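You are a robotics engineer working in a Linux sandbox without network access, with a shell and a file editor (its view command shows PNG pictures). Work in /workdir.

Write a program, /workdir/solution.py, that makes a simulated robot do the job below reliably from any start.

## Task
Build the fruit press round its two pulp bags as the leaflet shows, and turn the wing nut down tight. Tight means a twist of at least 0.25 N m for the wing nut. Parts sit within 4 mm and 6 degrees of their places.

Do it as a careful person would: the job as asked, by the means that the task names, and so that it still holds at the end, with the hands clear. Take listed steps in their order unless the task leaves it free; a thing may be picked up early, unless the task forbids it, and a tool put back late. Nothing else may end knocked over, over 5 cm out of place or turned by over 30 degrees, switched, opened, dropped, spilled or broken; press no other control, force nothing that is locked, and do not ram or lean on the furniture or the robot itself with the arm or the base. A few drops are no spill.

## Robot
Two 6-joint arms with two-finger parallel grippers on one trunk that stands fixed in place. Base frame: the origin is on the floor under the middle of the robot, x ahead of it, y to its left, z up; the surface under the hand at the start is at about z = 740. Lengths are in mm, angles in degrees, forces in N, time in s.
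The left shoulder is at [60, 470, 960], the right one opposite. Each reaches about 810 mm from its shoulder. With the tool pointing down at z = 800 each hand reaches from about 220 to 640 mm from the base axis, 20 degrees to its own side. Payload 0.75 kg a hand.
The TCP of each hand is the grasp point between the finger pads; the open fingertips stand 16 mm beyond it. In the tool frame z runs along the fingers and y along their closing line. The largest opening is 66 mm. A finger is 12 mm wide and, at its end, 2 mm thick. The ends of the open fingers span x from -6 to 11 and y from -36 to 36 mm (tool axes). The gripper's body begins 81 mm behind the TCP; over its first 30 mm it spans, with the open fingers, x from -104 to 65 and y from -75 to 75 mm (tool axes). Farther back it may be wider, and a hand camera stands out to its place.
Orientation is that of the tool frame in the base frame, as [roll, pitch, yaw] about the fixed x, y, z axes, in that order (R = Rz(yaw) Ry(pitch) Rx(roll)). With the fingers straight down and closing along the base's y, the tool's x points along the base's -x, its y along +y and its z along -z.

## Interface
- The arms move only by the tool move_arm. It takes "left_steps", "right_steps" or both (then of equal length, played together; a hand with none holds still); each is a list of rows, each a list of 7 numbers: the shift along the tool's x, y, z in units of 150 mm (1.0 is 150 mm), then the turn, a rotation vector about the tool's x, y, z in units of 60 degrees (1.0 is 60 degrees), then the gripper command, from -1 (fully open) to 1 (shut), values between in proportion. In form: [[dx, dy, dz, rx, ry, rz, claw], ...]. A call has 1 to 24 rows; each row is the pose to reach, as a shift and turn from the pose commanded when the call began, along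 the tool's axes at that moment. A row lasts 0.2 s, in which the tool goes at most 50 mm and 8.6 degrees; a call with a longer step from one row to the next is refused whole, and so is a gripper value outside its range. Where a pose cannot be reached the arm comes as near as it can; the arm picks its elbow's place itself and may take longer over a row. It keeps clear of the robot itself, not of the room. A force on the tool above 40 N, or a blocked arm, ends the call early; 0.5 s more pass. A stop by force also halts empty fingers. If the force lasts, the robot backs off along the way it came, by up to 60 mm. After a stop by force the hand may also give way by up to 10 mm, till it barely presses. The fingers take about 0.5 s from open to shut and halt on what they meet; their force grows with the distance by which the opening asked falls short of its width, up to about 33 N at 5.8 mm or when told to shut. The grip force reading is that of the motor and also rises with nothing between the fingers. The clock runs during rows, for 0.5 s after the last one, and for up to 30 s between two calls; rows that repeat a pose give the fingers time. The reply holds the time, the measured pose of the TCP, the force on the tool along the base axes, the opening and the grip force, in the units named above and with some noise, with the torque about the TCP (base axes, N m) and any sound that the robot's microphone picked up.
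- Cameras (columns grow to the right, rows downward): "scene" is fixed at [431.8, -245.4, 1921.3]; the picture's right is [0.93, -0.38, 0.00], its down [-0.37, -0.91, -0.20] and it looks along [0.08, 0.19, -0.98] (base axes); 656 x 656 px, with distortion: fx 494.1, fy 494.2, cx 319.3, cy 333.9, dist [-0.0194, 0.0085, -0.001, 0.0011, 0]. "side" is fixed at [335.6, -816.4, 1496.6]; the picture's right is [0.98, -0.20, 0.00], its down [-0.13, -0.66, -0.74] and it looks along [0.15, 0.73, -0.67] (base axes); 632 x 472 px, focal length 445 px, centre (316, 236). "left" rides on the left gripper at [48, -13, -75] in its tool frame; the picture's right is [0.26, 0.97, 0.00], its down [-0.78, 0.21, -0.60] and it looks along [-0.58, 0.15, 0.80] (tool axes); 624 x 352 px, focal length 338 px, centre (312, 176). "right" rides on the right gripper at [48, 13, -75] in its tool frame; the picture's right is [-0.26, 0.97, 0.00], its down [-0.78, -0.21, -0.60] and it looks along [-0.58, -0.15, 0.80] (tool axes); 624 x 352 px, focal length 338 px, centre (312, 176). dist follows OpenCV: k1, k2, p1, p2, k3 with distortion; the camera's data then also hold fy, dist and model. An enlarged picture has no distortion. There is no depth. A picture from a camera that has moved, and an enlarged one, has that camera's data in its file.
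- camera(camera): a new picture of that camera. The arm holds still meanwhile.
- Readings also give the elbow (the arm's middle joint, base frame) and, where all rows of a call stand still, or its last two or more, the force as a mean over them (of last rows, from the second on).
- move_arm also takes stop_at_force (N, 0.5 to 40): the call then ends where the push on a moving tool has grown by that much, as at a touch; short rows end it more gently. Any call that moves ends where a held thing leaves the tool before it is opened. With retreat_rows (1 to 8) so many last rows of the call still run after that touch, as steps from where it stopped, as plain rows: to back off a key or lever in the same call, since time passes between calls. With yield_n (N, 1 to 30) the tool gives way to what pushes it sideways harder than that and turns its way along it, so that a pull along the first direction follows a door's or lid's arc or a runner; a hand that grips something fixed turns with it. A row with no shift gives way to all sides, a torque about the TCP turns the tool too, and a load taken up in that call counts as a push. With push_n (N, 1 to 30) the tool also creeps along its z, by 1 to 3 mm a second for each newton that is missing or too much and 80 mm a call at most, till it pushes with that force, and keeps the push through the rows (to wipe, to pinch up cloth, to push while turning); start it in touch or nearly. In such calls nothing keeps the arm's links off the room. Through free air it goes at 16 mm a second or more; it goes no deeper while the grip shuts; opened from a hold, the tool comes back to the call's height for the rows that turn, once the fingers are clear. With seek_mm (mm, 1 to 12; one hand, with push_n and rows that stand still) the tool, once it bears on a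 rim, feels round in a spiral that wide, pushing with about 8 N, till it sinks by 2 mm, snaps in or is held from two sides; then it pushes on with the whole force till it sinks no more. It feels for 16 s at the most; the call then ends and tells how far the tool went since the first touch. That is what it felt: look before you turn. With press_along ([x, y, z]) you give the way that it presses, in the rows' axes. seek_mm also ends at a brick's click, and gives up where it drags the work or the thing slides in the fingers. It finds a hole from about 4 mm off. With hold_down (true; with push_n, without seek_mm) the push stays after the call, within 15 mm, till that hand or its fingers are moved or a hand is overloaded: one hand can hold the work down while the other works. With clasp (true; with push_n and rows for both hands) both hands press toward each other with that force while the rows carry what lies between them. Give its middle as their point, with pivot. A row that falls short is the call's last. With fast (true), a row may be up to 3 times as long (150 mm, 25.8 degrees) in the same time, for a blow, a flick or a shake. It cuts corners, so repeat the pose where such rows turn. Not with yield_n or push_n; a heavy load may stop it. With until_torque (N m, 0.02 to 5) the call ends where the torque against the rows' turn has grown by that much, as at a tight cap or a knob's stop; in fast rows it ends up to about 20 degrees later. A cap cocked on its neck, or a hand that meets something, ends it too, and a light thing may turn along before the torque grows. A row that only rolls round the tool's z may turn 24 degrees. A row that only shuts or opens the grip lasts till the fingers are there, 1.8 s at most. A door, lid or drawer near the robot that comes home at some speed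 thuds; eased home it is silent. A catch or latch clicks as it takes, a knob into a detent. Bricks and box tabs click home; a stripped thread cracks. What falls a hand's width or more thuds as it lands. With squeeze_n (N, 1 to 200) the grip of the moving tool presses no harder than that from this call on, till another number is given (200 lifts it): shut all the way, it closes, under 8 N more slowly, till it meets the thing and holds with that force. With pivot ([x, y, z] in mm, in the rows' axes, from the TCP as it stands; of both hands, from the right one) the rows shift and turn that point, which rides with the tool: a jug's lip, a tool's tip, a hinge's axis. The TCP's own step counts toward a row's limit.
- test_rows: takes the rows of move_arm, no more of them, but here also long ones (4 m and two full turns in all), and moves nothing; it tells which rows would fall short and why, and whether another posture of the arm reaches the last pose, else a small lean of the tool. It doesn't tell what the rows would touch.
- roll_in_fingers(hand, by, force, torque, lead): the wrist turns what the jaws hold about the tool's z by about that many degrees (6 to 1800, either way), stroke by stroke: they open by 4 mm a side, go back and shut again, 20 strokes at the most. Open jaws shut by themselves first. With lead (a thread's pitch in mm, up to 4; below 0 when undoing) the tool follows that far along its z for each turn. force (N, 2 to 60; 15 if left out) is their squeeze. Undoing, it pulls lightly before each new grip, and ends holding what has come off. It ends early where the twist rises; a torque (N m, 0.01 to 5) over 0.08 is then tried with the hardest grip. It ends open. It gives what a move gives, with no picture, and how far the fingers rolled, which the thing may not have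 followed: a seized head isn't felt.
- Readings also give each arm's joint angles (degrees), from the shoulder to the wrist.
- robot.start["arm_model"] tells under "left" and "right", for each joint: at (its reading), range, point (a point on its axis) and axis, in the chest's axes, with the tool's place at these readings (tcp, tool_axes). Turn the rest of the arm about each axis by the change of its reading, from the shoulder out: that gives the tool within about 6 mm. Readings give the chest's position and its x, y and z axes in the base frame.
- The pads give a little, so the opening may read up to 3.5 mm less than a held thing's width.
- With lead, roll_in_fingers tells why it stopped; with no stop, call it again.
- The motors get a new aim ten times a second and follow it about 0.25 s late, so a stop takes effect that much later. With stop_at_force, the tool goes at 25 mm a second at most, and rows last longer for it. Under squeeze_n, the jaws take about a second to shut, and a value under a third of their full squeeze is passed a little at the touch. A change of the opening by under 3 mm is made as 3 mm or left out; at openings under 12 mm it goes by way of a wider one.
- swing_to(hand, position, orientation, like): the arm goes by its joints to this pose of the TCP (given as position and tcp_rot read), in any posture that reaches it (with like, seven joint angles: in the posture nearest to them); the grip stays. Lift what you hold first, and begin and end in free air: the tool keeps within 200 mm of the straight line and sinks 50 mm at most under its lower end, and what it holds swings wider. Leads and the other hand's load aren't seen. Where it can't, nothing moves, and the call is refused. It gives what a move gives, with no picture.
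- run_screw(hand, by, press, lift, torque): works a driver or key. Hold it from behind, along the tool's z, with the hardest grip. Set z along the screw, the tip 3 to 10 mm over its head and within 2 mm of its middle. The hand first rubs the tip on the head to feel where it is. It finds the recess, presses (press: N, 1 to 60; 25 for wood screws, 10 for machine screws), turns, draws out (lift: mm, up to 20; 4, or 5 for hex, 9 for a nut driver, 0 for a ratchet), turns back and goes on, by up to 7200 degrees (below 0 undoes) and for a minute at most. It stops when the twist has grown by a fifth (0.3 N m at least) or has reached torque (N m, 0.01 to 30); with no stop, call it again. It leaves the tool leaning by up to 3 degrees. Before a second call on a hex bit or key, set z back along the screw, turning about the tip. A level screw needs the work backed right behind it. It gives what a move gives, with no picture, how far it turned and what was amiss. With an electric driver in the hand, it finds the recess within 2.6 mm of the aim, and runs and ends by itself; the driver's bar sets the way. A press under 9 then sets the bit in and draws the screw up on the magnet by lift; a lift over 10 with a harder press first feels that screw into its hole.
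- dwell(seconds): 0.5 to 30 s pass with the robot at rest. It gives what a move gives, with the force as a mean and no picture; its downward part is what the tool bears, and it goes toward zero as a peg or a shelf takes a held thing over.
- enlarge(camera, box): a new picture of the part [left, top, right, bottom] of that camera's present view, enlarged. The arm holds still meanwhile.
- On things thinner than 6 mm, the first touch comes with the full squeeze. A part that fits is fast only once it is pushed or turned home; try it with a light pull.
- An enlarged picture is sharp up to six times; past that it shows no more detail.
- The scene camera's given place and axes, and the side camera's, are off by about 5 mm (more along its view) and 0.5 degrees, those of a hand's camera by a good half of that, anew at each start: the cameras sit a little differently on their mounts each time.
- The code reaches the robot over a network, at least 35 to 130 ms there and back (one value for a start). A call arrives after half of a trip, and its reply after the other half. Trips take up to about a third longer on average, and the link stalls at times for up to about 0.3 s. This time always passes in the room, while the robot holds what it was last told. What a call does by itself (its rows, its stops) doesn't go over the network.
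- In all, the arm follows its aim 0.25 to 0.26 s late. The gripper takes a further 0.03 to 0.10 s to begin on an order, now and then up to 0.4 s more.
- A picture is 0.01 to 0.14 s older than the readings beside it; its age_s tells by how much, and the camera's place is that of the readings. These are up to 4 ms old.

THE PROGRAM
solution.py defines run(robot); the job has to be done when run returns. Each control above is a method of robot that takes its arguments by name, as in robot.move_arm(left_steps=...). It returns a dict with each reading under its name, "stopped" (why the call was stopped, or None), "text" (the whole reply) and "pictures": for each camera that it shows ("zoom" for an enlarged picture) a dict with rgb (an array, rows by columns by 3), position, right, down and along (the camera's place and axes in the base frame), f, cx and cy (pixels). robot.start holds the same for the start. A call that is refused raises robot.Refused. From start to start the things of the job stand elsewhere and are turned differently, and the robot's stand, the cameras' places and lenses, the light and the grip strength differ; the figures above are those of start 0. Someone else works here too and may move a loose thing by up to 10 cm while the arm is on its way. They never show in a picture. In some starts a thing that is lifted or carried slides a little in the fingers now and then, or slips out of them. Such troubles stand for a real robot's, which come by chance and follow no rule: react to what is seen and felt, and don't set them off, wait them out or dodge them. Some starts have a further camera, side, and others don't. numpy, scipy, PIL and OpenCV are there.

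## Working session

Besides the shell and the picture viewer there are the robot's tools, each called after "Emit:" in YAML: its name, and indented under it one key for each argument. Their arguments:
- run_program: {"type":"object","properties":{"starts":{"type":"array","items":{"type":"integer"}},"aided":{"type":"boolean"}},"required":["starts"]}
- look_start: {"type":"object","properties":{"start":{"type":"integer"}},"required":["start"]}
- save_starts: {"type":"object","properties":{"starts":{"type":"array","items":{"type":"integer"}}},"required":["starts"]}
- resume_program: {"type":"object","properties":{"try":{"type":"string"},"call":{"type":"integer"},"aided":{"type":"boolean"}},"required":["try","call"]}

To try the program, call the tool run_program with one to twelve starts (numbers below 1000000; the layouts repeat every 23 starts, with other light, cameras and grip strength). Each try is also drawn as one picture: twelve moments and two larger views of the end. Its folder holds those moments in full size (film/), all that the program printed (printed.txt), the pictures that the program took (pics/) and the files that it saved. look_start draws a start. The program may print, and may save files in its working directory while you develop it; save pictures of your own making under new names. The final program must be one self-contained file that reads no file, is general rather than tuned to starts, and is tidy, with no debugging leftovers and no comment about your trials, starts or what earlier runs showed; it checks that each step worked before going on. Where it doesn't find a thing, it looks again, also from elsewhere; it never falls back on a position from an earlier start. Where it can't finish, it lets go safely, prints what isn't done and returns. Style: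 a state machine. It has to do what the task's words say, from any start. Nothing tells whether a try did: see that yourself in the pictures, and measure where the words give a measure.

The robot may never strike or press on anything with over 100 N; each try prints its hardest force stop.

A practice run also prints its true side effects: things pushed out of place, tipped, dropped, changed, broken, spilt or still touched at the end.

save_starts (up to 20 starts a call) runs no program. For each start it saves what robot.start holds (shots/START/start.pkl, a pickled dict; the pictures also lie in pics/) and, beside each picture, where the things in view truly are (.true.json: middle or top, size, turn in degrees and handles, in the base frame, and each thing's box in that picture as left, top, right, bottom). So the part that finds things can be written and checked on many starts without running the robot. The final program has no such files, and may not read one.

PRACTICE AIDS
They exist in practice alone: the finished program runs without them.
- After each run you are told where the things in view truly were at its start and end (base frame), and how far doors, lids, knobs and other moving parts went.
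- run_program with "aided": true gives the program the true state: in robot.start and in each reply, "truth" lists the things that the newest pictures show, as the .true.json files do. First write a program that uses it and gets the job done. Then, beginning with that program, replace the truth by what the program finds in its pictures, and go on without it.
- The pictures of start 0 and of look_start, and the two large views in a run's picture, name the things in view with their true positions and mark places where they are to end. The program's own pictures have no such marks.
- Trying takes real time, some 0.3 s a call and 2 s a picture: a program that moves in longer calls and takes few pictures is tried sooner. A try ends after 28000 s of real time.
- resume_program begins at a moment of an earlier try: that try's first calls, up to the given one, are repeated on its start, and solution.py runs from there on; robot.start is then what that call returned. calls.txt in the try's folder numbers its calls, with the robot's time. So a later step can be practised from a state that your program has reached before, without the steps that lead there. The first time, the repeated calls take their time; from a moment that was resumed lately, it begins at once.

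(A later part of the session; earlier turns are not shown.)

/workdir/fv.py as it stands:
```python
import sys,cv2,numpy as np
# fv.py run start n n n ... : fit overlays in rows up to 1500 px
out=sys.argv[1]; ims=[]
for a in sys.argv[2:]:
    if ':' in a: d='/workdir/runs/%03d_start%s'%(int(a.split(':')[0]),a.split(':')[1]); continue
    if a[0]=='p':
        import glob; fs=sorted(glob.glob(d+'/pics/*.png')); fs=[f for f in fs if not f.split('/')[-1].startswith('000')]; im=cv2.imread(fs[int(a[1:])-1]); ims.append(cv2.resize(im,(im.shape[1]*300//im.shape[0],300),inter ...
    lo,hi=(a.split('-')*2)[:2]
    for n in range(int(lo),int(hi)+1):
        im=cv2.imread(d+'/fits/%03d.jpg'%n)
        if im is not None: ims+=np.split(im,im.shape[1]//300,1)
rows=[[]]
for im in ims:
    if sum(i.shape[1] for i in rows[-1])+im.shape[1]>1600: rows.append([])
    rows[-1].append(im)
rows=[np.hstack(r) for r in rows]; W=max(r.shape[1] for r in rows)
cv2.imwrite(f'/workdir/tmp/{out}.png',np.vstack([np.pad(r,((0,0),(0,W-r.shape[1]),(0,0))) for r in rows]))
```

View /workdir/tmp/a.png

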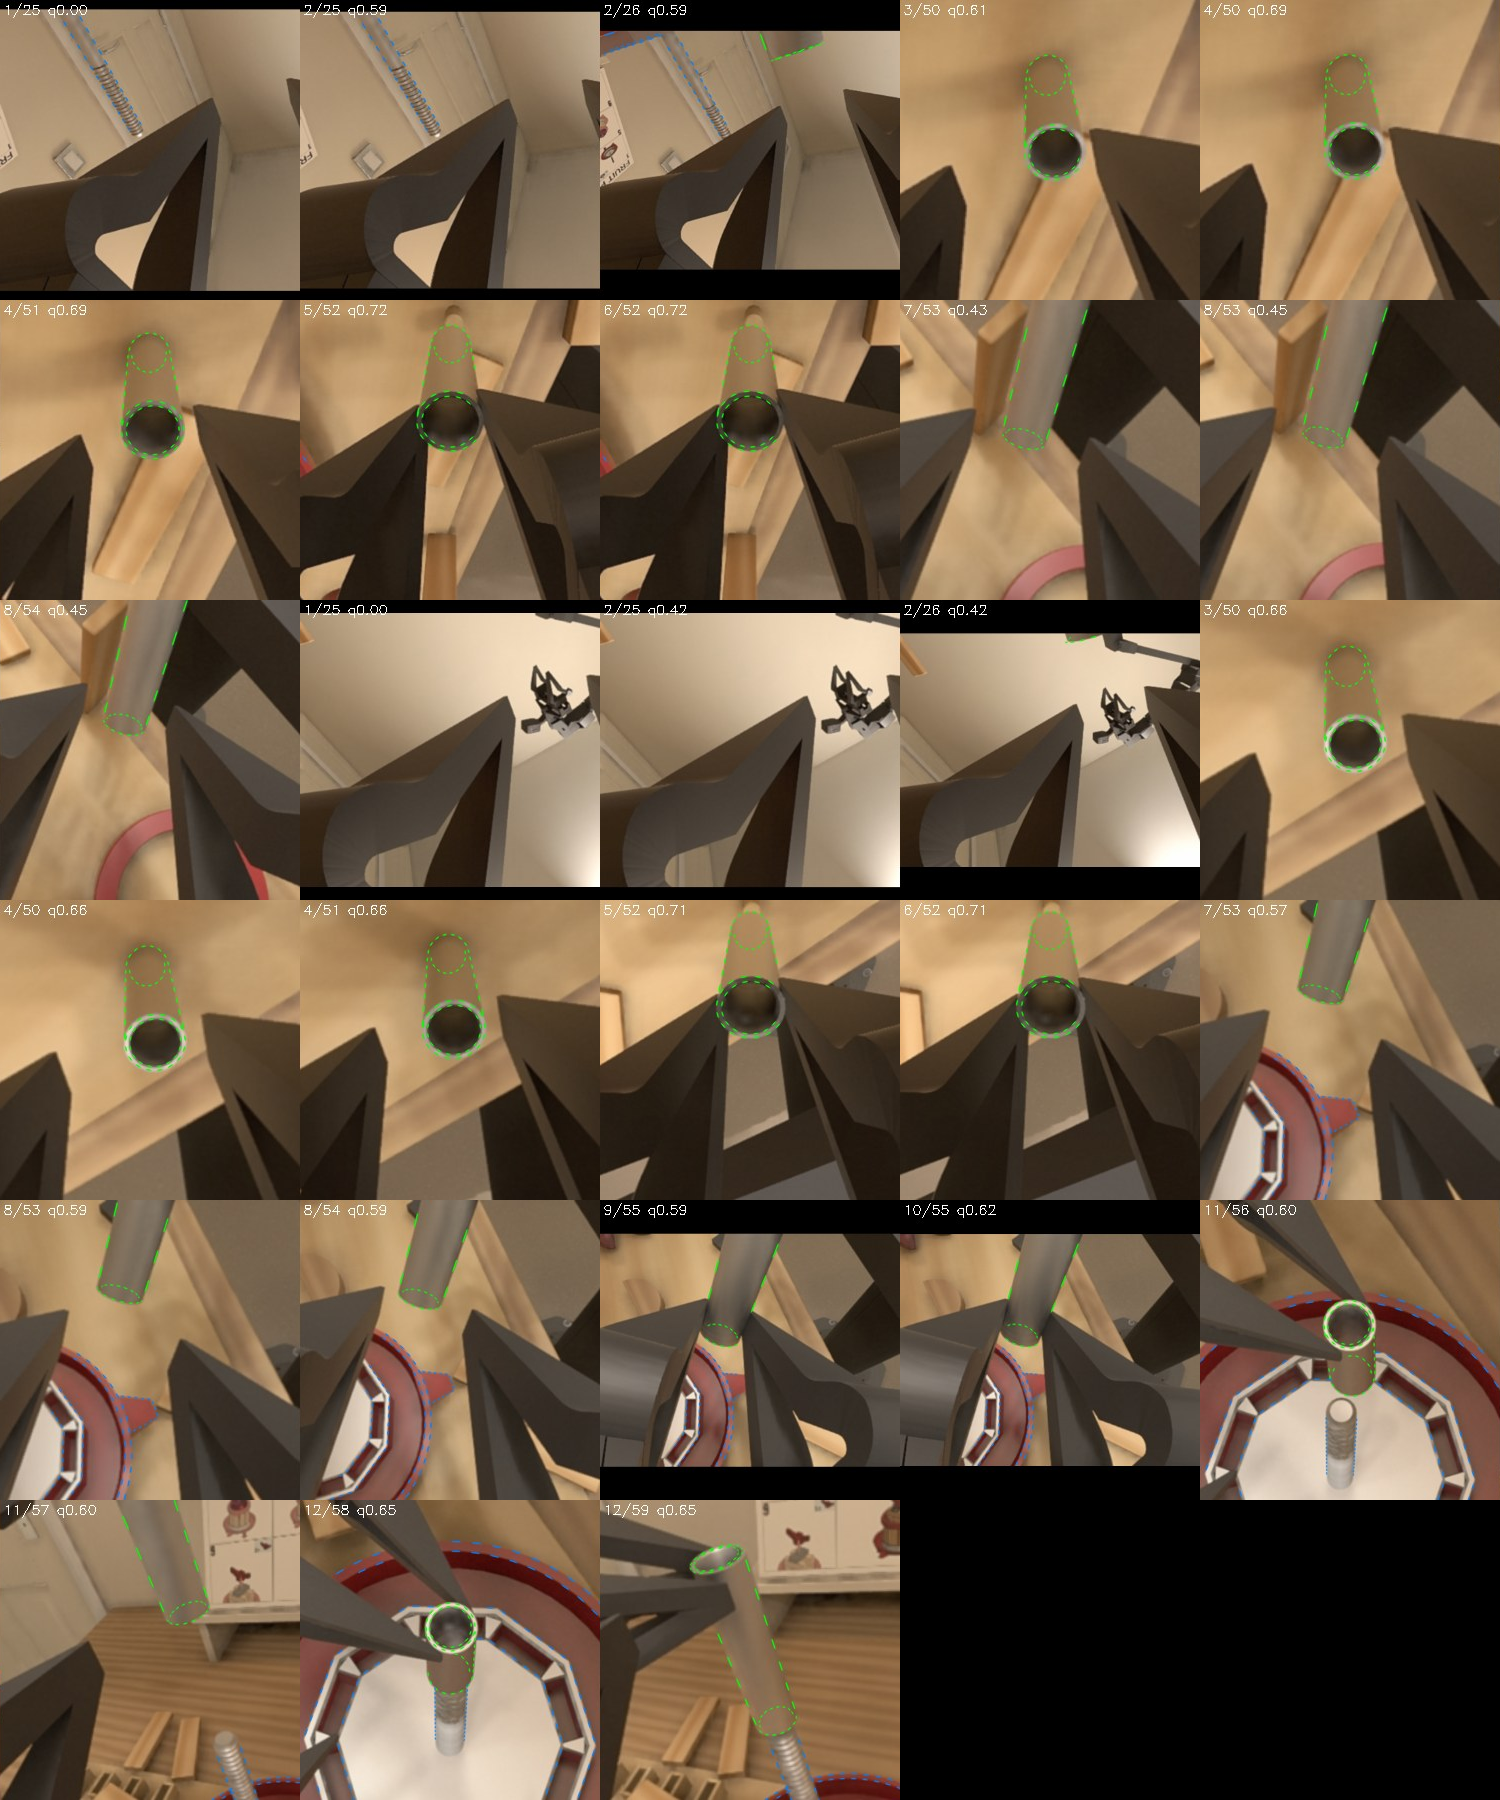

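```bash
cd /workdir && python fv.py a 18:26 15-21; W=200 ./lg 18 26 178 195 | grep -v "cam \|pan q"; W=190 ./lg 18 36 57 600 | grep "PICK\|PUT\|HAND_OV\|genexpr\|measure_load\|PRINT\|jaws . 0 \|inspect" | sed -E 's/ views \[[0-9,]*\]//; s/ at \[.*//; s/ in\[\[.*//' | awk '!/genexpr/ || (++n%2==0)'
```

```text
239s c178 jaws l 20 -> 20.1 force 0.1
243s c179 swing l [36 35 130 73 -74 -16] 1 err [0.2 -0.4 -0.1 0.3 0.5 -0.3]
244s c180 glide l 2mm miss [1.4 -2.7 -0.9] F [1 -1 2] open 20.1
244s c181 fit15 take stave q0.73 views [66] d [-1.3 -0.5 -0.6 0.4 -0.3 -1 ] at [1.9 383.9 812.1]
245s c182 glide l 34mm miss [2.4 -3.1 0.8] F [-1 1 -6] open 20.1
245s c183 fit16 take stave q0.79 views [66,67] d [-2.4 -1.7 -1.4 0.8 -1 -0.9] at [0.8 382.7 811.3]
247s c184 glide l 31mm miss [-0.7 -1.2 -2.3] F [-3 1 3] open 20.1
248s c185 glide l 3mm miss [0.3 -0.9 0.4] F [-1 1 -2] open 20.1
249s c186 jaws l 0 -> 8.8 force 32.9
251s c187 glide l 71mm miss [-0.3 -0.7 0.7] F [5 -2 -5] open 8.8
251s c188 fit17 <genexpr> stave q0.73 views [68] d [-1.6 -2.3 -6.2 -3.2 17.8 -3.5] at [-11.9 367.3 886 ]
251s c188 fit18 <genexpr> stave q0.72 views [68] d [-1.2 -1.5 -6.4 -3.3 17 -3.2] at [-11.7 367.5 886 ]
251s c188 CARRY stave 
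251s c188 PUT stave put [55 18 852] drop 2 q[21 53 78 -62 -69 37] in[[0.0,0.0,35.0],[0.0,0.0,70.0]] back[0 0 70] score 4.4
256s c189 swing l [21 44 79 -65 -65 44] 1 err [-0.1 -0.1 0.1 -0.1 -0.5 0.4]
257s c190 jaws r 66 -> 66.0 force 0.2
261s c191 swing r [35 50 73 -57 -46 -146] 2 err [-0 -0.1 -0.2 -0.2 -0 0.5]
262s c192 glide r 4mm miss [-1 1.5 1.5] F [-8 -5 2] open 66.0
263s c193 glide l 3mm miss [-1.2 -0.6 -0.1] F [4 -1 -5] open 8.8
263s c195 fit19 measure_load stave q0.40 views [69,70] d [2.6 1.9 0.7 16 7.6 9.2] at [65.1 24.5 956.6]
263s c195 PRINT PUT: the stave does not show clearly in the hand
263s c195 RECOVER stave 
263s c195 CARRY stave 
263s c195 PUT stave put [55 18 852] drop 2 q[21 53 78 -62 -69 37] in[[0.0,0.0,35.0],[0.0,0.0,70.0]] back[0 0 70] score 4.6
70s c58 PICK stave take stave[18 176 782] left w30 pad[3 0 -53] dir[0.07,-0.34,-0.94] q[10 47 72 22 56 84] way[-5 1 70] score 17.5 skew 0
91s c67 jaws l 0 -> 29.0 force 30.4
93s c69 fit4 <genexpr> stave q0.69 d [-1.5 -0.5 0.3 -0.6 -0.7 0.7]
93s c69 PUT stave put [55 18 852] drop 2 q[49 56 47 -74 64 92]
107s c76 fit5 measure_load stave q0.76 d [-0.2 -0.4 1.9 -2.7 1.3 -0.7]
109s c80 fit6 measure_load stave q0.74 d [0.1 -0.1 -0.1 -0.2 0.2 0.2]
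117s c90 fit7 measure_load stave q0.73 d [-0.4 0.3 -0.1 0.4 0.9 -0.2]
125s c100 fit8 measure_load stave q0.71 d [0.2 -0.3 0.2 0.1 0.4 -0 ]
129s c105 fit9 inspect stave q0.71 d [0.1 -0.7 0.3 -0.2 -0.2 -0.6]
129s c105 PICK stave take stave[-91 192 777] left w30 pad[0 -0 55] dir[0.07,0.16,-0.98] q[37 37 90 -13 56 -81] way[7 9 69] score 10.8 skew 0
144s c115 jaws l 0 -> 28.8 force 29.9
146s c117 fit13 <genexpr> stave q0.69 d [-0.3 -1.1 0.4 -0.3 -1.3 -1.1]
146s c117 PUT stave put [55 -18 852] drop 16 q[43 43 78 54 -31 -49]
156s c124 fit14 measure_load stave q0.85 d [-1.2 1.3 1.2 -0.2 1.3 -0.6]
159s c128 fit15 measure_load stave q0.85 d [0.6 -0.9 -0.7 0.2 0 0.3]
166s c137 fit16 measure_load stave q0.85 d [0 -0.1 -0 0.1 1.5 0.4]
170s c142 fit17 inspect stave q0.80 d [-0.8 0.6 1.1 0.3 0.1 1.2]
170s c142 PICK stave take stave[112 178 813] left w10 pad[0 0 52] dir[0.91,0.37,-0.17] q[34 55 71 76 -57 -56] way[0 0 70] score 15.4 skew 0
182s c150 jaws l 0 -> 9.0 force 29.9
184s c152 fit21 <genexpr> stave q0.68 d [-0.1 -0.8 -1.3 0.7 1.2 -0.5]
184s c152 PUT stave put [34 47 852] drop 2 q[31 35 98 -9 -34 2]
192s c160 fit22 measure_load stave q0.81 d [-1.5 -0 -0.2 1 -2.3 1.3]
194s c164 fit23 measure_load stave q0.82 d [-0.2 -0.5 -0.1 -0.3 -0.1 -0.1]
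202s c174 fit24 measure_load stave q0.77 d [0.3 0.3 -0.1 0.4 1 -1 ]
206s c179 fit25 inspect stave q0.77 d [-0.6 -0.7 1 0 0 -0.2]
206s c179 PICK stave take stave[-24 523 797] left w30 pad[0 0 25] dir[0.94,0.28,-0.18] q[-10 40 129 6 -69 -47] way[-66 -19 12] score 9.2 skew 0
216s c185 PRINT PICK: the stave is not where it was
223s c187 PRINT SURVEY: the left arm did not get where it was sent
293s c243 PICK stave take stave[-20 513 755] left w10 pad[0 0 52] dir[0.04,0.0,-1.0] q[-7 43 83 -0 52 -98] way[-4 23 66] score 9.8 skew 0
316s c252 jaws l 0 -> 9.0 force 30.1
318s c254 fit31 <genexpr> stave q0.69 d [-1.6 0.1 0.5 0.4 -0.9 -0.3]
318s c254 HAND_OVER stave pass take stave[-188 -20 920] right w10 pad[0 0 -52] dir[-0.15,0.96,0.24] q[39 50 78 123 77 -104] way[11 -67 -17] score 4.4 skew 0
340s c267 jaws r 0 -> 9.0 force 30.2
344s c271 fit35 <genexpr> stave q0.82 d [0.8 2 0.8 0.4 0.3 0.1]
344s c271 PUT stave put [34 -47 852] drop 2 q[44 53 68 18 -32 -12]
357s c280 fit36 measure_load stave q0.67 d [-4.3 -0.5 7.7 -1.5 2.1 0 ]
360s c284 fit37 measure_load stave q0.69 d [-0.3 -0.1 0.9 0.5 0.5 -0.2]
367s c294 fit38 measure_load stave q0.69 d [0 -0.2 -0.1 -1.4 0.2 -0.1]
371s c299 fit39 inspect stave q0.70 d [0.1 -0.2 1 -0.3 -0.2 3 ]
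371s c299 PICK stave take stave[-41 373 757] left w30 pad[3 0 -53] dir[0.04,-0.33,-0.94] q[-12 40 89 23 55 -119] way[-3 44 55] score 10.7 skew 0
388s c310 jaws l 0 -> 28.8 force 29.9
390s c312 fit43 <genexpr> stave q0.85 d [-2.1 -0.8 -1.5 1.3 0.7 -0.1]
390s c312 PUT stave put [0 58 852] drop 12 q[15 46 67 -106 -70 -111]
407s c322 fit44 measure_load stave q0.80 d [-0.3 0.1 0.9 0.9 -0.1 -0.4]
410s c326 fit45 measure_load stave q0.75 d [0.2 0.1 -0.1 0.9 -0 -0.3]
418s c336 fit46 measure_load stave q0.71 d [0.2 0.1 -0.1 0.1 -1.2 -0.3]
426s c346 fit47 measure_load stave q0.71 d [0.1 0.1 0.1 0.9 -0.6 -0.4]
429s c351 fit48 inspect stave q0.77 d [0.2 -0.4 1 0.1 -0.1 0.7]
429s c351 PICK stave take stave[-82 132 757] left w30 pad[3 -0 -1] dir[-0.22,-0.26,-0.94] q[23 49 73 -160 -66 -123] way[-0 1 70] score 7.2 skew 0
442s c361 jaws l 0 -> 28.8 force 30.1
444s c363 fit52 <genexpr> stave q0.75 d [0.5 -1.1 -1.1 -0.5 -0.5 -0.5]
444s c363 HAND_OVER stave pass take stave[-238 -160 920] right w10 pad[0 0 52] dir[0.8,0.09,-0.59] q[71 9 117 -67 52 -4] way[-56 -6 42] score 3.1 skew 0
468s c376 jaws r 0 -> 9.0 force 29.5
472s c380 fit56 <genexpr> stave q0.76 d [1.5 1 0.5 0.1 -0.4 0.2]
472s c380 PUT stave put [0 -58 852] drop 2 q[57 60 42 -72 56 -87]
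492s c390 fit57 measure_load stave q0.77 d [-0.2 -0.3 0.6 0 -0.8 -0.2]
495s c394 fit58 measure_load stave q0.82 d [-0.2 -0.1 0.3 0.2 0.1 -0.1]
501s c402 fit59 measure_load stave q0.71 d [-1.2 -0.3 0.3 -0.6 -0.4 -0.6]
506s c406 PRINT PUT: the right arm refused a move: row 1 steps farther than a row can; nothing moved
508s c407 PUT stave put [0 -58 852] drop 2 q[57 59 44 -74 56 -84]
513s c415 fit60 measure_load stave q0.80 d [1.2 0.3 -0.6 0.1 -1.6 0.1]
516s c419 fit61 measure_load stave q0.73 d [-0.1 0.1 -0 0.2 0.1 0.9]
524s c429 fit62 measure_load stave q0.76 d [0.2 -0 0 -0.3 0.3 -0.4]
527s c434 fit63 inspect stave q0.78 d [0.3 -0.4 1.1 -0.4 -0.1 0.8]
527s c434 PICK stave take stave[48 414 756] left w30 pad[3 -0 25] dir[-0.01,0.04,-1.0] q[-1 52 64 -3 65 12] way[-22 -9 66] score 10.7 skew 0
540s c442 jaws l 0 -> 29.0 force 29.7
542s c444 fit67 <genexpr> stave q0.67 d [0.2 -1.2 -2.8 0.3 1.5 0.1]
542s c444 PUT stave put [-34 47 852] drop 12 q[26 38 110 146 60 14]
556s c452 fit68 measure_load stave q0.82 d [-0.6 0.6 1.3 2.5 -0.6 0.3]
559s c456 fit69 measure_load stave q0.76 d [-1.1 -0.6 0.2 -0.2 -0 -0.4]
566s c466 fit70 measure_load stave q0.76 d [0.1 0.1 0.1 -1.3 -0.3 -0.1]
570s c471 fit71 inspect stave q0.80 d [0.4 -0.3 0.8 0.1 -0.1 0.1]
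570s c471 PICK stave take stave[-179 89 757] left w30 pad[3 0 -53] dir[0.06,-0.16,-0.98] q[37 26 115 9 31 -36] way[-4 11 69] score 5.5 skew 0
586s c482 jaws l 0 -> 28.8 force 30.2
588s c484 fit75 <genexpr> stave q0.83 d [-0.9 -0.4 -2.5 -0.4 0.1 -0 ]
588s c484 HAND_OVER stave pass take stave[-238 -20 1000] right w30 pad[-2 0 54] dir[-0.48,0.85,0.23] q[37 46 74 108 91 -100] way[22 -55 -37] score 1.7 skew 0
609s c496 jaws r 0 -> 28.8 force 30.0
613s c500 fit79 <genexpr> stave q0.84 d [-1 0.7 0.5 -1.1 0.9 -0.2]
613s c500 PUT stave put [-34 -47 852] drop 12 q[44 46 48 9 45 -9]
626s c508 fit80 measure_load stave q0.70 d [0.9 0.4 0.5 0 -2.7 -0.9]
629s c512 fit81 measure_load stave q0.63 d [-0.2 0.2 0.2 0.6 0.3 0.5]
638s c523 fit82 measure_load stave q0.67 d [0 -0.5 0.1 1 1.9 -0.8]
640s c527 fit83 measure_load stave q0.69 d [-0 0.6 -0.1 -1.2 -1.2 0.8]
```

View /workdir/tmp/a.png

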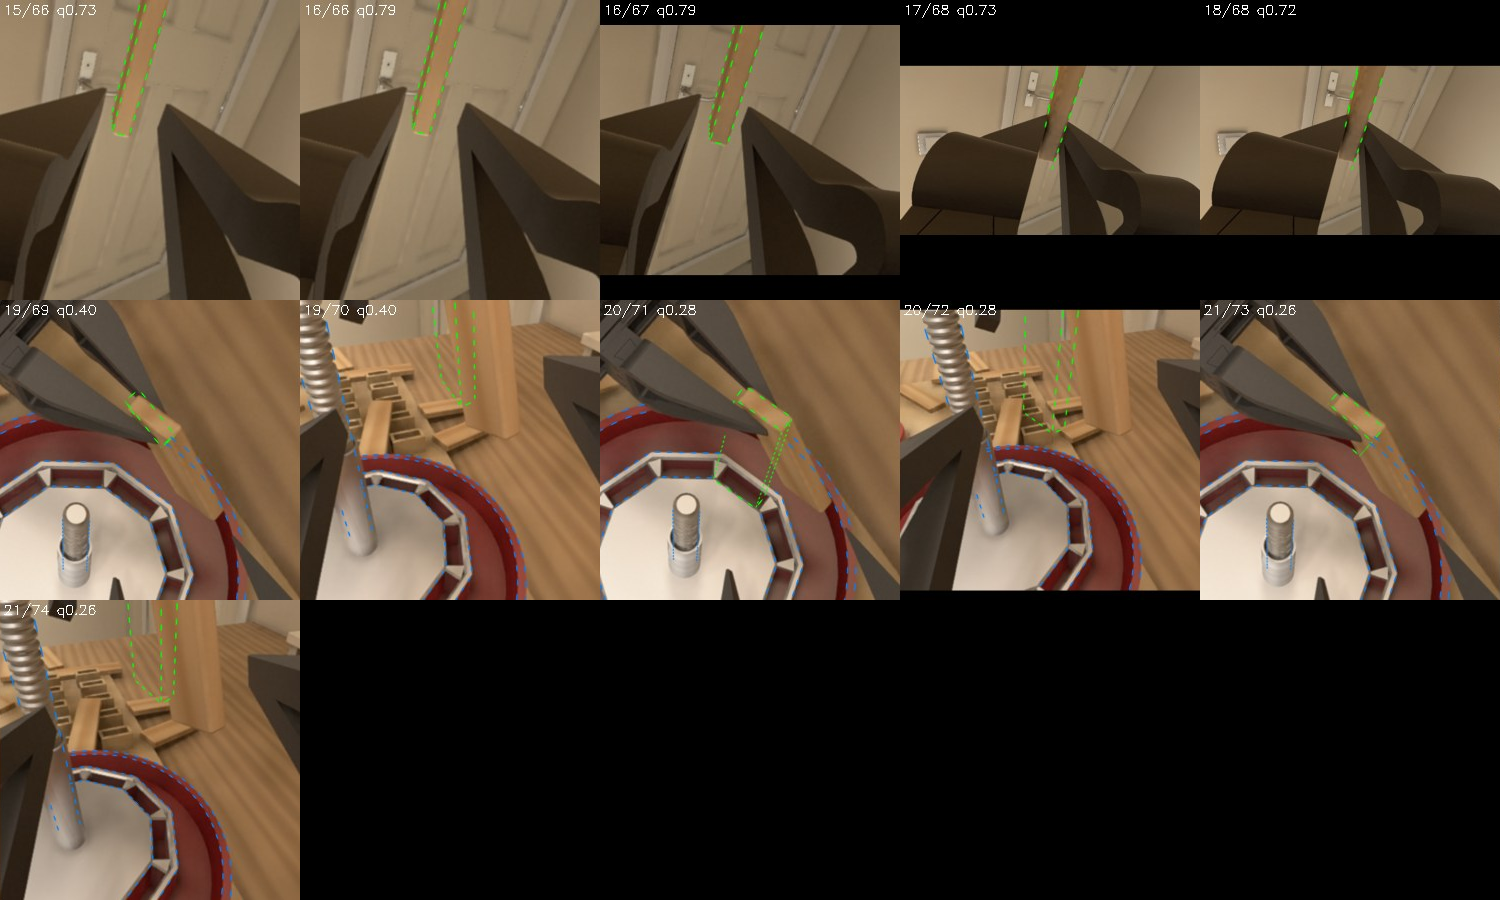

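```bash
cd /workdir && f(){ W=${W:-200} ./lg 18 $1 $2 $3 | grep "PICK\|PUT\|HAND_OV\|genexpr\|measure_load\|PRINT\|jaws . 0 \|inspect\|STOPPED\|fit.* take\|survey" | sed -E 's/ views \[[0-9,]*\]//; s/ in\[\[.*//' | awk '!/genexpr/ || (++n%2==0)'; }; f 6 57 420
```

```text
70s c57 survey hoo[-125,250,762]q70 bag[76,-196,795]q71 bag[86,-359,796]q63 nut[-122,-380,766]q79 pla[-211,-300,759]q79 boa[-9,-326,763]q66 boa[-10,-195,764]q71 blo[-245,-115,752]q67 blo[-154,-216,764
70s c57 PICK bag take bag[76 -196 795] right w39 pad[-0 -12 31] dir[-0.0,0.77,-0.64] q[8 51 66 58 66 -104] way[0 0 70] score 9.5 skew 0
86s c61 fit1 take bag q0.00 d [0 0 0 0 0 0] at [75.5 -195.7 795.1]
87s c63 fit2 take bag q0.76 d [-0.9 -0.4 2 2.8 -0.5 -1.3] at [74.6 -196.1 797.1]
93s c67 jaws r 0 -> 38.2 force 28.7
95s c69 fit4 <genexpr> bag q0.68 d [-6.2 -2 -0.2 2.6 1.4 -0.1] at [75.2 -193.9 876.2]
95s c69 PUT bag put [31 0 861] drop 28 q[28 49 39 50 71 -67]
104s c77 fit5 measure_load bag q0.66 d [-0 0.1 1.4 -2 0.8 -1.9] at [52.4 -63.2 989.8]
107s c81 fit6 measure_load bag q0.68 d [0.9 -0.4 -1.2 0.6 -0.3 0.2] at [31.3 1.5 973.4]
119s c94 fit7 measure_load bag q0.64 d [-1.1 0.3 0.1 -0.3 0.6 -0.1] at [32.1 0.6 891.5]
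123s c99 fit8 inspect bag q0.72 d [1.1 -0.7 2 0.5 -0.3 0.9] at [32.3 -0.7 863 ]
123s c99 PICK bag take bag[86 -359 796] right w37 pad[-1 18 20] dir[0.43,0.48,-0.77] q[-4 34 97 60 35 -93] way[0 0 70] score 13.5 skew 0
129s c103 fit9 take bag q0.77 d [0.9 0.5 0.8 0.9 -1.3 0.8] at [87.3 -358.1 796.9]
131s c105 fit10 take bag q0.73 d [-0.2 0.1 1.3 1.7 -0.9 1.1] at [86.1 -358.4 797.3]
136s c109 jaws r 0 -> 37.4 force 29.1
138s c111 fit12 <genexpr> bag q0.74 d [-3.5 0.5 0.8 1.5 0.9 -1.4] at [85.8 -355.6 870.1]
138s c111 PUT bag put [-31 0 861] drop 28 q[33 35 60 40 64 -63]
155s c120 fit13 measure_load bag q0.71 d [2 -1.1 -1.8 0.7 1.4 2.1] at [-67.8 52.5 992.9]
158s c124 fit14 measure_load bag q0.68 d [0.6 0.3 0.4 0.1 0.2 -0.6] at [-30.5 -1.1 969.6]
166s c132 fit15 measure_load bag q0.75 d [-0.4 0.2 0 -0.4 0.3 0.2] at [-31.8 -0.4 891.2]
169s c137 fit16 inspect bag q0.76 d [0.1 -0.6 0.6 0.4 -0.2 0.4] at [-31.1 -0.6 861.6]
169s c137 PICK board take board[-10 -195 764] right w43 pad[0 0 0] dir[0.01,0.34,-0.94] q[22 41 86 28 46 -82] way[0 0 70] score 14.8 skew 0
175s c141 fit17 take board q0.60 d [-0.5 1.3 1.2 0.9 -0.1 0 ] at [-10.8 -194 764.8]
177s c143 fit18 take board q0.64 d [-0.4 1 1.5 0.1 -0.1 0.1] at [-10.7 -194.3 765.2]
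180s c145 jaws r 0 -> 42.0 force 28.8
182s c147 fit20 <genexpr> board q0.89 d [1.8 -0.4 -1 -0 -0.1 -0 ] at [-12 -195.7 835.1]
182s c147 HAND_OVER board pass take board[-140 -58 1000] left w40 pad[-2 -24 -5] dir[0.98,-0.17,0.11] q[81 50 65 -105 73 35] way[-61 34 -10] score 2.6 skew 0
197s c154 fit21 take board q0.89 d [0.1 0 -1.1 -0.4 -0.2 1.1] at [-139.8 -58 998.5]
198s c156 fit22 take board q0.89 d [-0.1 0.3 -1.1 -0.4 -0.2 1 ] at [-140 -57.8 998.5]
203s c160 jaws l 0 -> 37.2 force 29.0
208s c164 fit24 <genexpr> board q0.80 d [1.6 -1.3 1.7 -1.3 1.9 5.6] at [-138.8 -56.8 1002.1]
208s c164 PUT board put [0 30 915] drop 1 q[56 50 37 -26 75 -115]
219s c172 fit25 measure_load board q0.84 d [1.7 -0.3 -0.2 -0.9 -0.8 1.9] at [22.1 94.3 962 ]
222s c176 fit26 measure_load board q0.83 d [0.3 -0 -0.2 -0.3 -0.4 -0 ] at [-0.7 29.1 938.2]
229s c185 fit27 measure_load board q0.75 d [-0.1 0 0.1 0.4 0.1 0 ] at [1 30.6 916.8]
232s c190 fit28 inspect board q0.81 d [1 0.1 1.3 0.6 -0.1 0.3] at [1 30.3 916.3]
232s c190 PICK board take board[-9 -326 763] right w40 pad[-2 -24 5] dir[0.04,0.35,-0.94] q[3 35 99 31 45 -104] way[-3 -24 66] score 12.4 skew 0
242s c195 fit29 take board q0.65 d [-0.6 1.4 1.4 0.2 0.3 -0.3] at [-10 -324.5 764.5]
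244s c197 fit30 take board q0.66 d [-0.9 0.8 1.9 -0.2 1.1 -0.4] at [-10.3 -325.1 765 ]
248s c200 jaws r 0 -> 39.3 force 29.0
250s c202 fit32 <genexpr> board q0.79 d [0.1 0 -0.5 -2.7 0.8 -2 ] at [-12.7 -324.3 836.1]
250s c202 PUT board put [0 -30 915] drop 4 q[49 48 39 -16 81 55]
271s c212 fit33 measure_load board q0.79 d [-0.6 -0.4 1.4 0.5 -0.3 -0.2] at [-61.8 -52.2 956 ]
273s c216 fit34 measure_load board q0.79 d [0.1 -0.1 -0.4 -0.3 0.1 0.3] at [2.5 -29.9 940.8]
276s c221 fit35 measure_load board q0.79 d [-0.1 0.2 0.3 -0.3 0.3 -0.1] at [-0.6 -30.8 919.4]
280s c226 fit36 inspect board q0.76 d [-0.8 -1 1.5 0.1 -0.2 1.9] at [-0.8 -31.2 916.5]
280s c226 PICK block take block[-154 -216 764] right w22 pad[-0 -18 4] dir[-0.63,0.13,-0.76] q[23 49 80 24 85 29] way[25 -5 65] score 14.4 skew 0
287s c230 fit37 take block q0.76 d [-0 0.1 -0.4 -0.7 -0.6 0.6] at [-153.6 -215.4 763.7]
288s c232 fit38 take block q0.69 d [-1.1 0.2 0.1 -1.8 3.6 -0.1] at [-154.7 -215.4 764.1]
292s c235 jaws r 0 -> 21.1 force 28.7
294s c237 fit40 <genexpr> block q0.77 d [2.3 0.5 -4.5 0.2 0.4 2.7] at [-154.2 -215 838.8]
294s c237 PUT block put [22 0 938] drop 0 q[31 47 47 38 66 113]
314s c247 fit41 measure_load block q0.74 d [-2.7 -0.7 2.6 -1.9 -4.1 -2.9] at [22.9 -2 1020.3]
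316s c251 fit42 measure_load block q0.75 d [0.5 0.4 0.1 -0 0 -0.4] at [22 -0.6 944.5]
323s c260 fit43 measure_load block q0.80 d [0.3 -0.3 0 -0.2 0.2 -0.2] at [21.4 -0.6 939.7]
327s c265 fit44 inspect block q0.73 d [-0.2 -1.2 1.2 -0.2 -0.6 0 ] at [21.3 -1.2 939.2]
327s c265 PICK block take block[-245 -115 752] right w22 pad[-0 -20 6] dir[-0.18,0.79,-0.58] q[30 34 131 -80 -52 -2] way[11 -35 109] score 1.4 skew 27
342s c270 fit45 take block q0.00 d [0 0 0 0 0 0] at [-244.6 -114.6 751.5]
343s c272 fit46 take block q0.73 d [1 -7.7 3.3 -1.4 -2.7 0.5] at [-243.7 -122.3 754.9]
348s c275 jaws r 0 -> 24.1 force 28.2
350s c277 fit48 <genexpr> block q0.45 d [0.9 1.3 -5.7 -3.5 -11.1 8 ] at [-223.4 -162.2 826.4]
350s c277 PUT block put [-22 0 938] drop 0 q[32 33 74 -123 -53 87]
360s c285 fit49 measure_load block q0.61 d [0.4 -0.9 0.3 -1.2 0.1 0.8] at [-21.6 -0.6 1017.6]
363s c289 fit50 measure_load block q0.56 d [-5 -0.1 3.7 -0.2 2.3 -0.1] at [-22.4 5 949.7]
371s c299 fit51 measure_load block q0.60 d [-0.9 -0 3.7 0.1 1.4 -0.5] at [-22.4 4.6 938.6]
373s c303 fit52 measure_load block q0.59 d [0.3 -0.3 -0.1 0 -0 -0 ] at [-22.3 0.9 954.8]
377s c309 fit53 measure_load block q0.57 d [-0.2 0.2 -0.1 -0.3 1 -0 ] at [-23.6 0 938.4]
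381s c314 fit54 inspect block q0.43 d [-2.5 -0.7 -0.6 0 1 -1.5] at [-24 -0.7 937.4]
381s c314 PRINT CHECK: the block does not show in its place
453s c370 survey hoo[-125,250,761]q69 nut[-122,-380,766]q80 pla[-211,-300,759]q76 blo[-123,146,795]q45 sle[-165,-155,792]q56 sta[-4,424,757]q79 sta[-66,400,757]q82 sta[-65,130,758]q79 sta[-206,126,757
453s c370 PICK block take block[-123 146 795] left w22 pad[0 31 4] dir[-0.32,0.11,-0.94] q[43 49 60 7 87 26] way[0 -2 70] score 12.2 skew 0
470s c374 fit55 take block q0.49 d [14.3 -13.9 0.3 -3.3 0.8 -0.3] at [-109.1 132.5 794.9]
471s c376 fit56 take block q0.52 d [11.1 -17.5 -1.3 -3.2 2.2 -1 ] at [-112.2 128.8 793.4]
476s c379 jaws l 0 -> 8.8 force 29.6
476s c379 PRINT PICK: the block is not in the left hand
```

```bash
cd /workdir && python fv.py a 18:6 2 4 45-46 48-54 44 36
```

```text
(no output)
```

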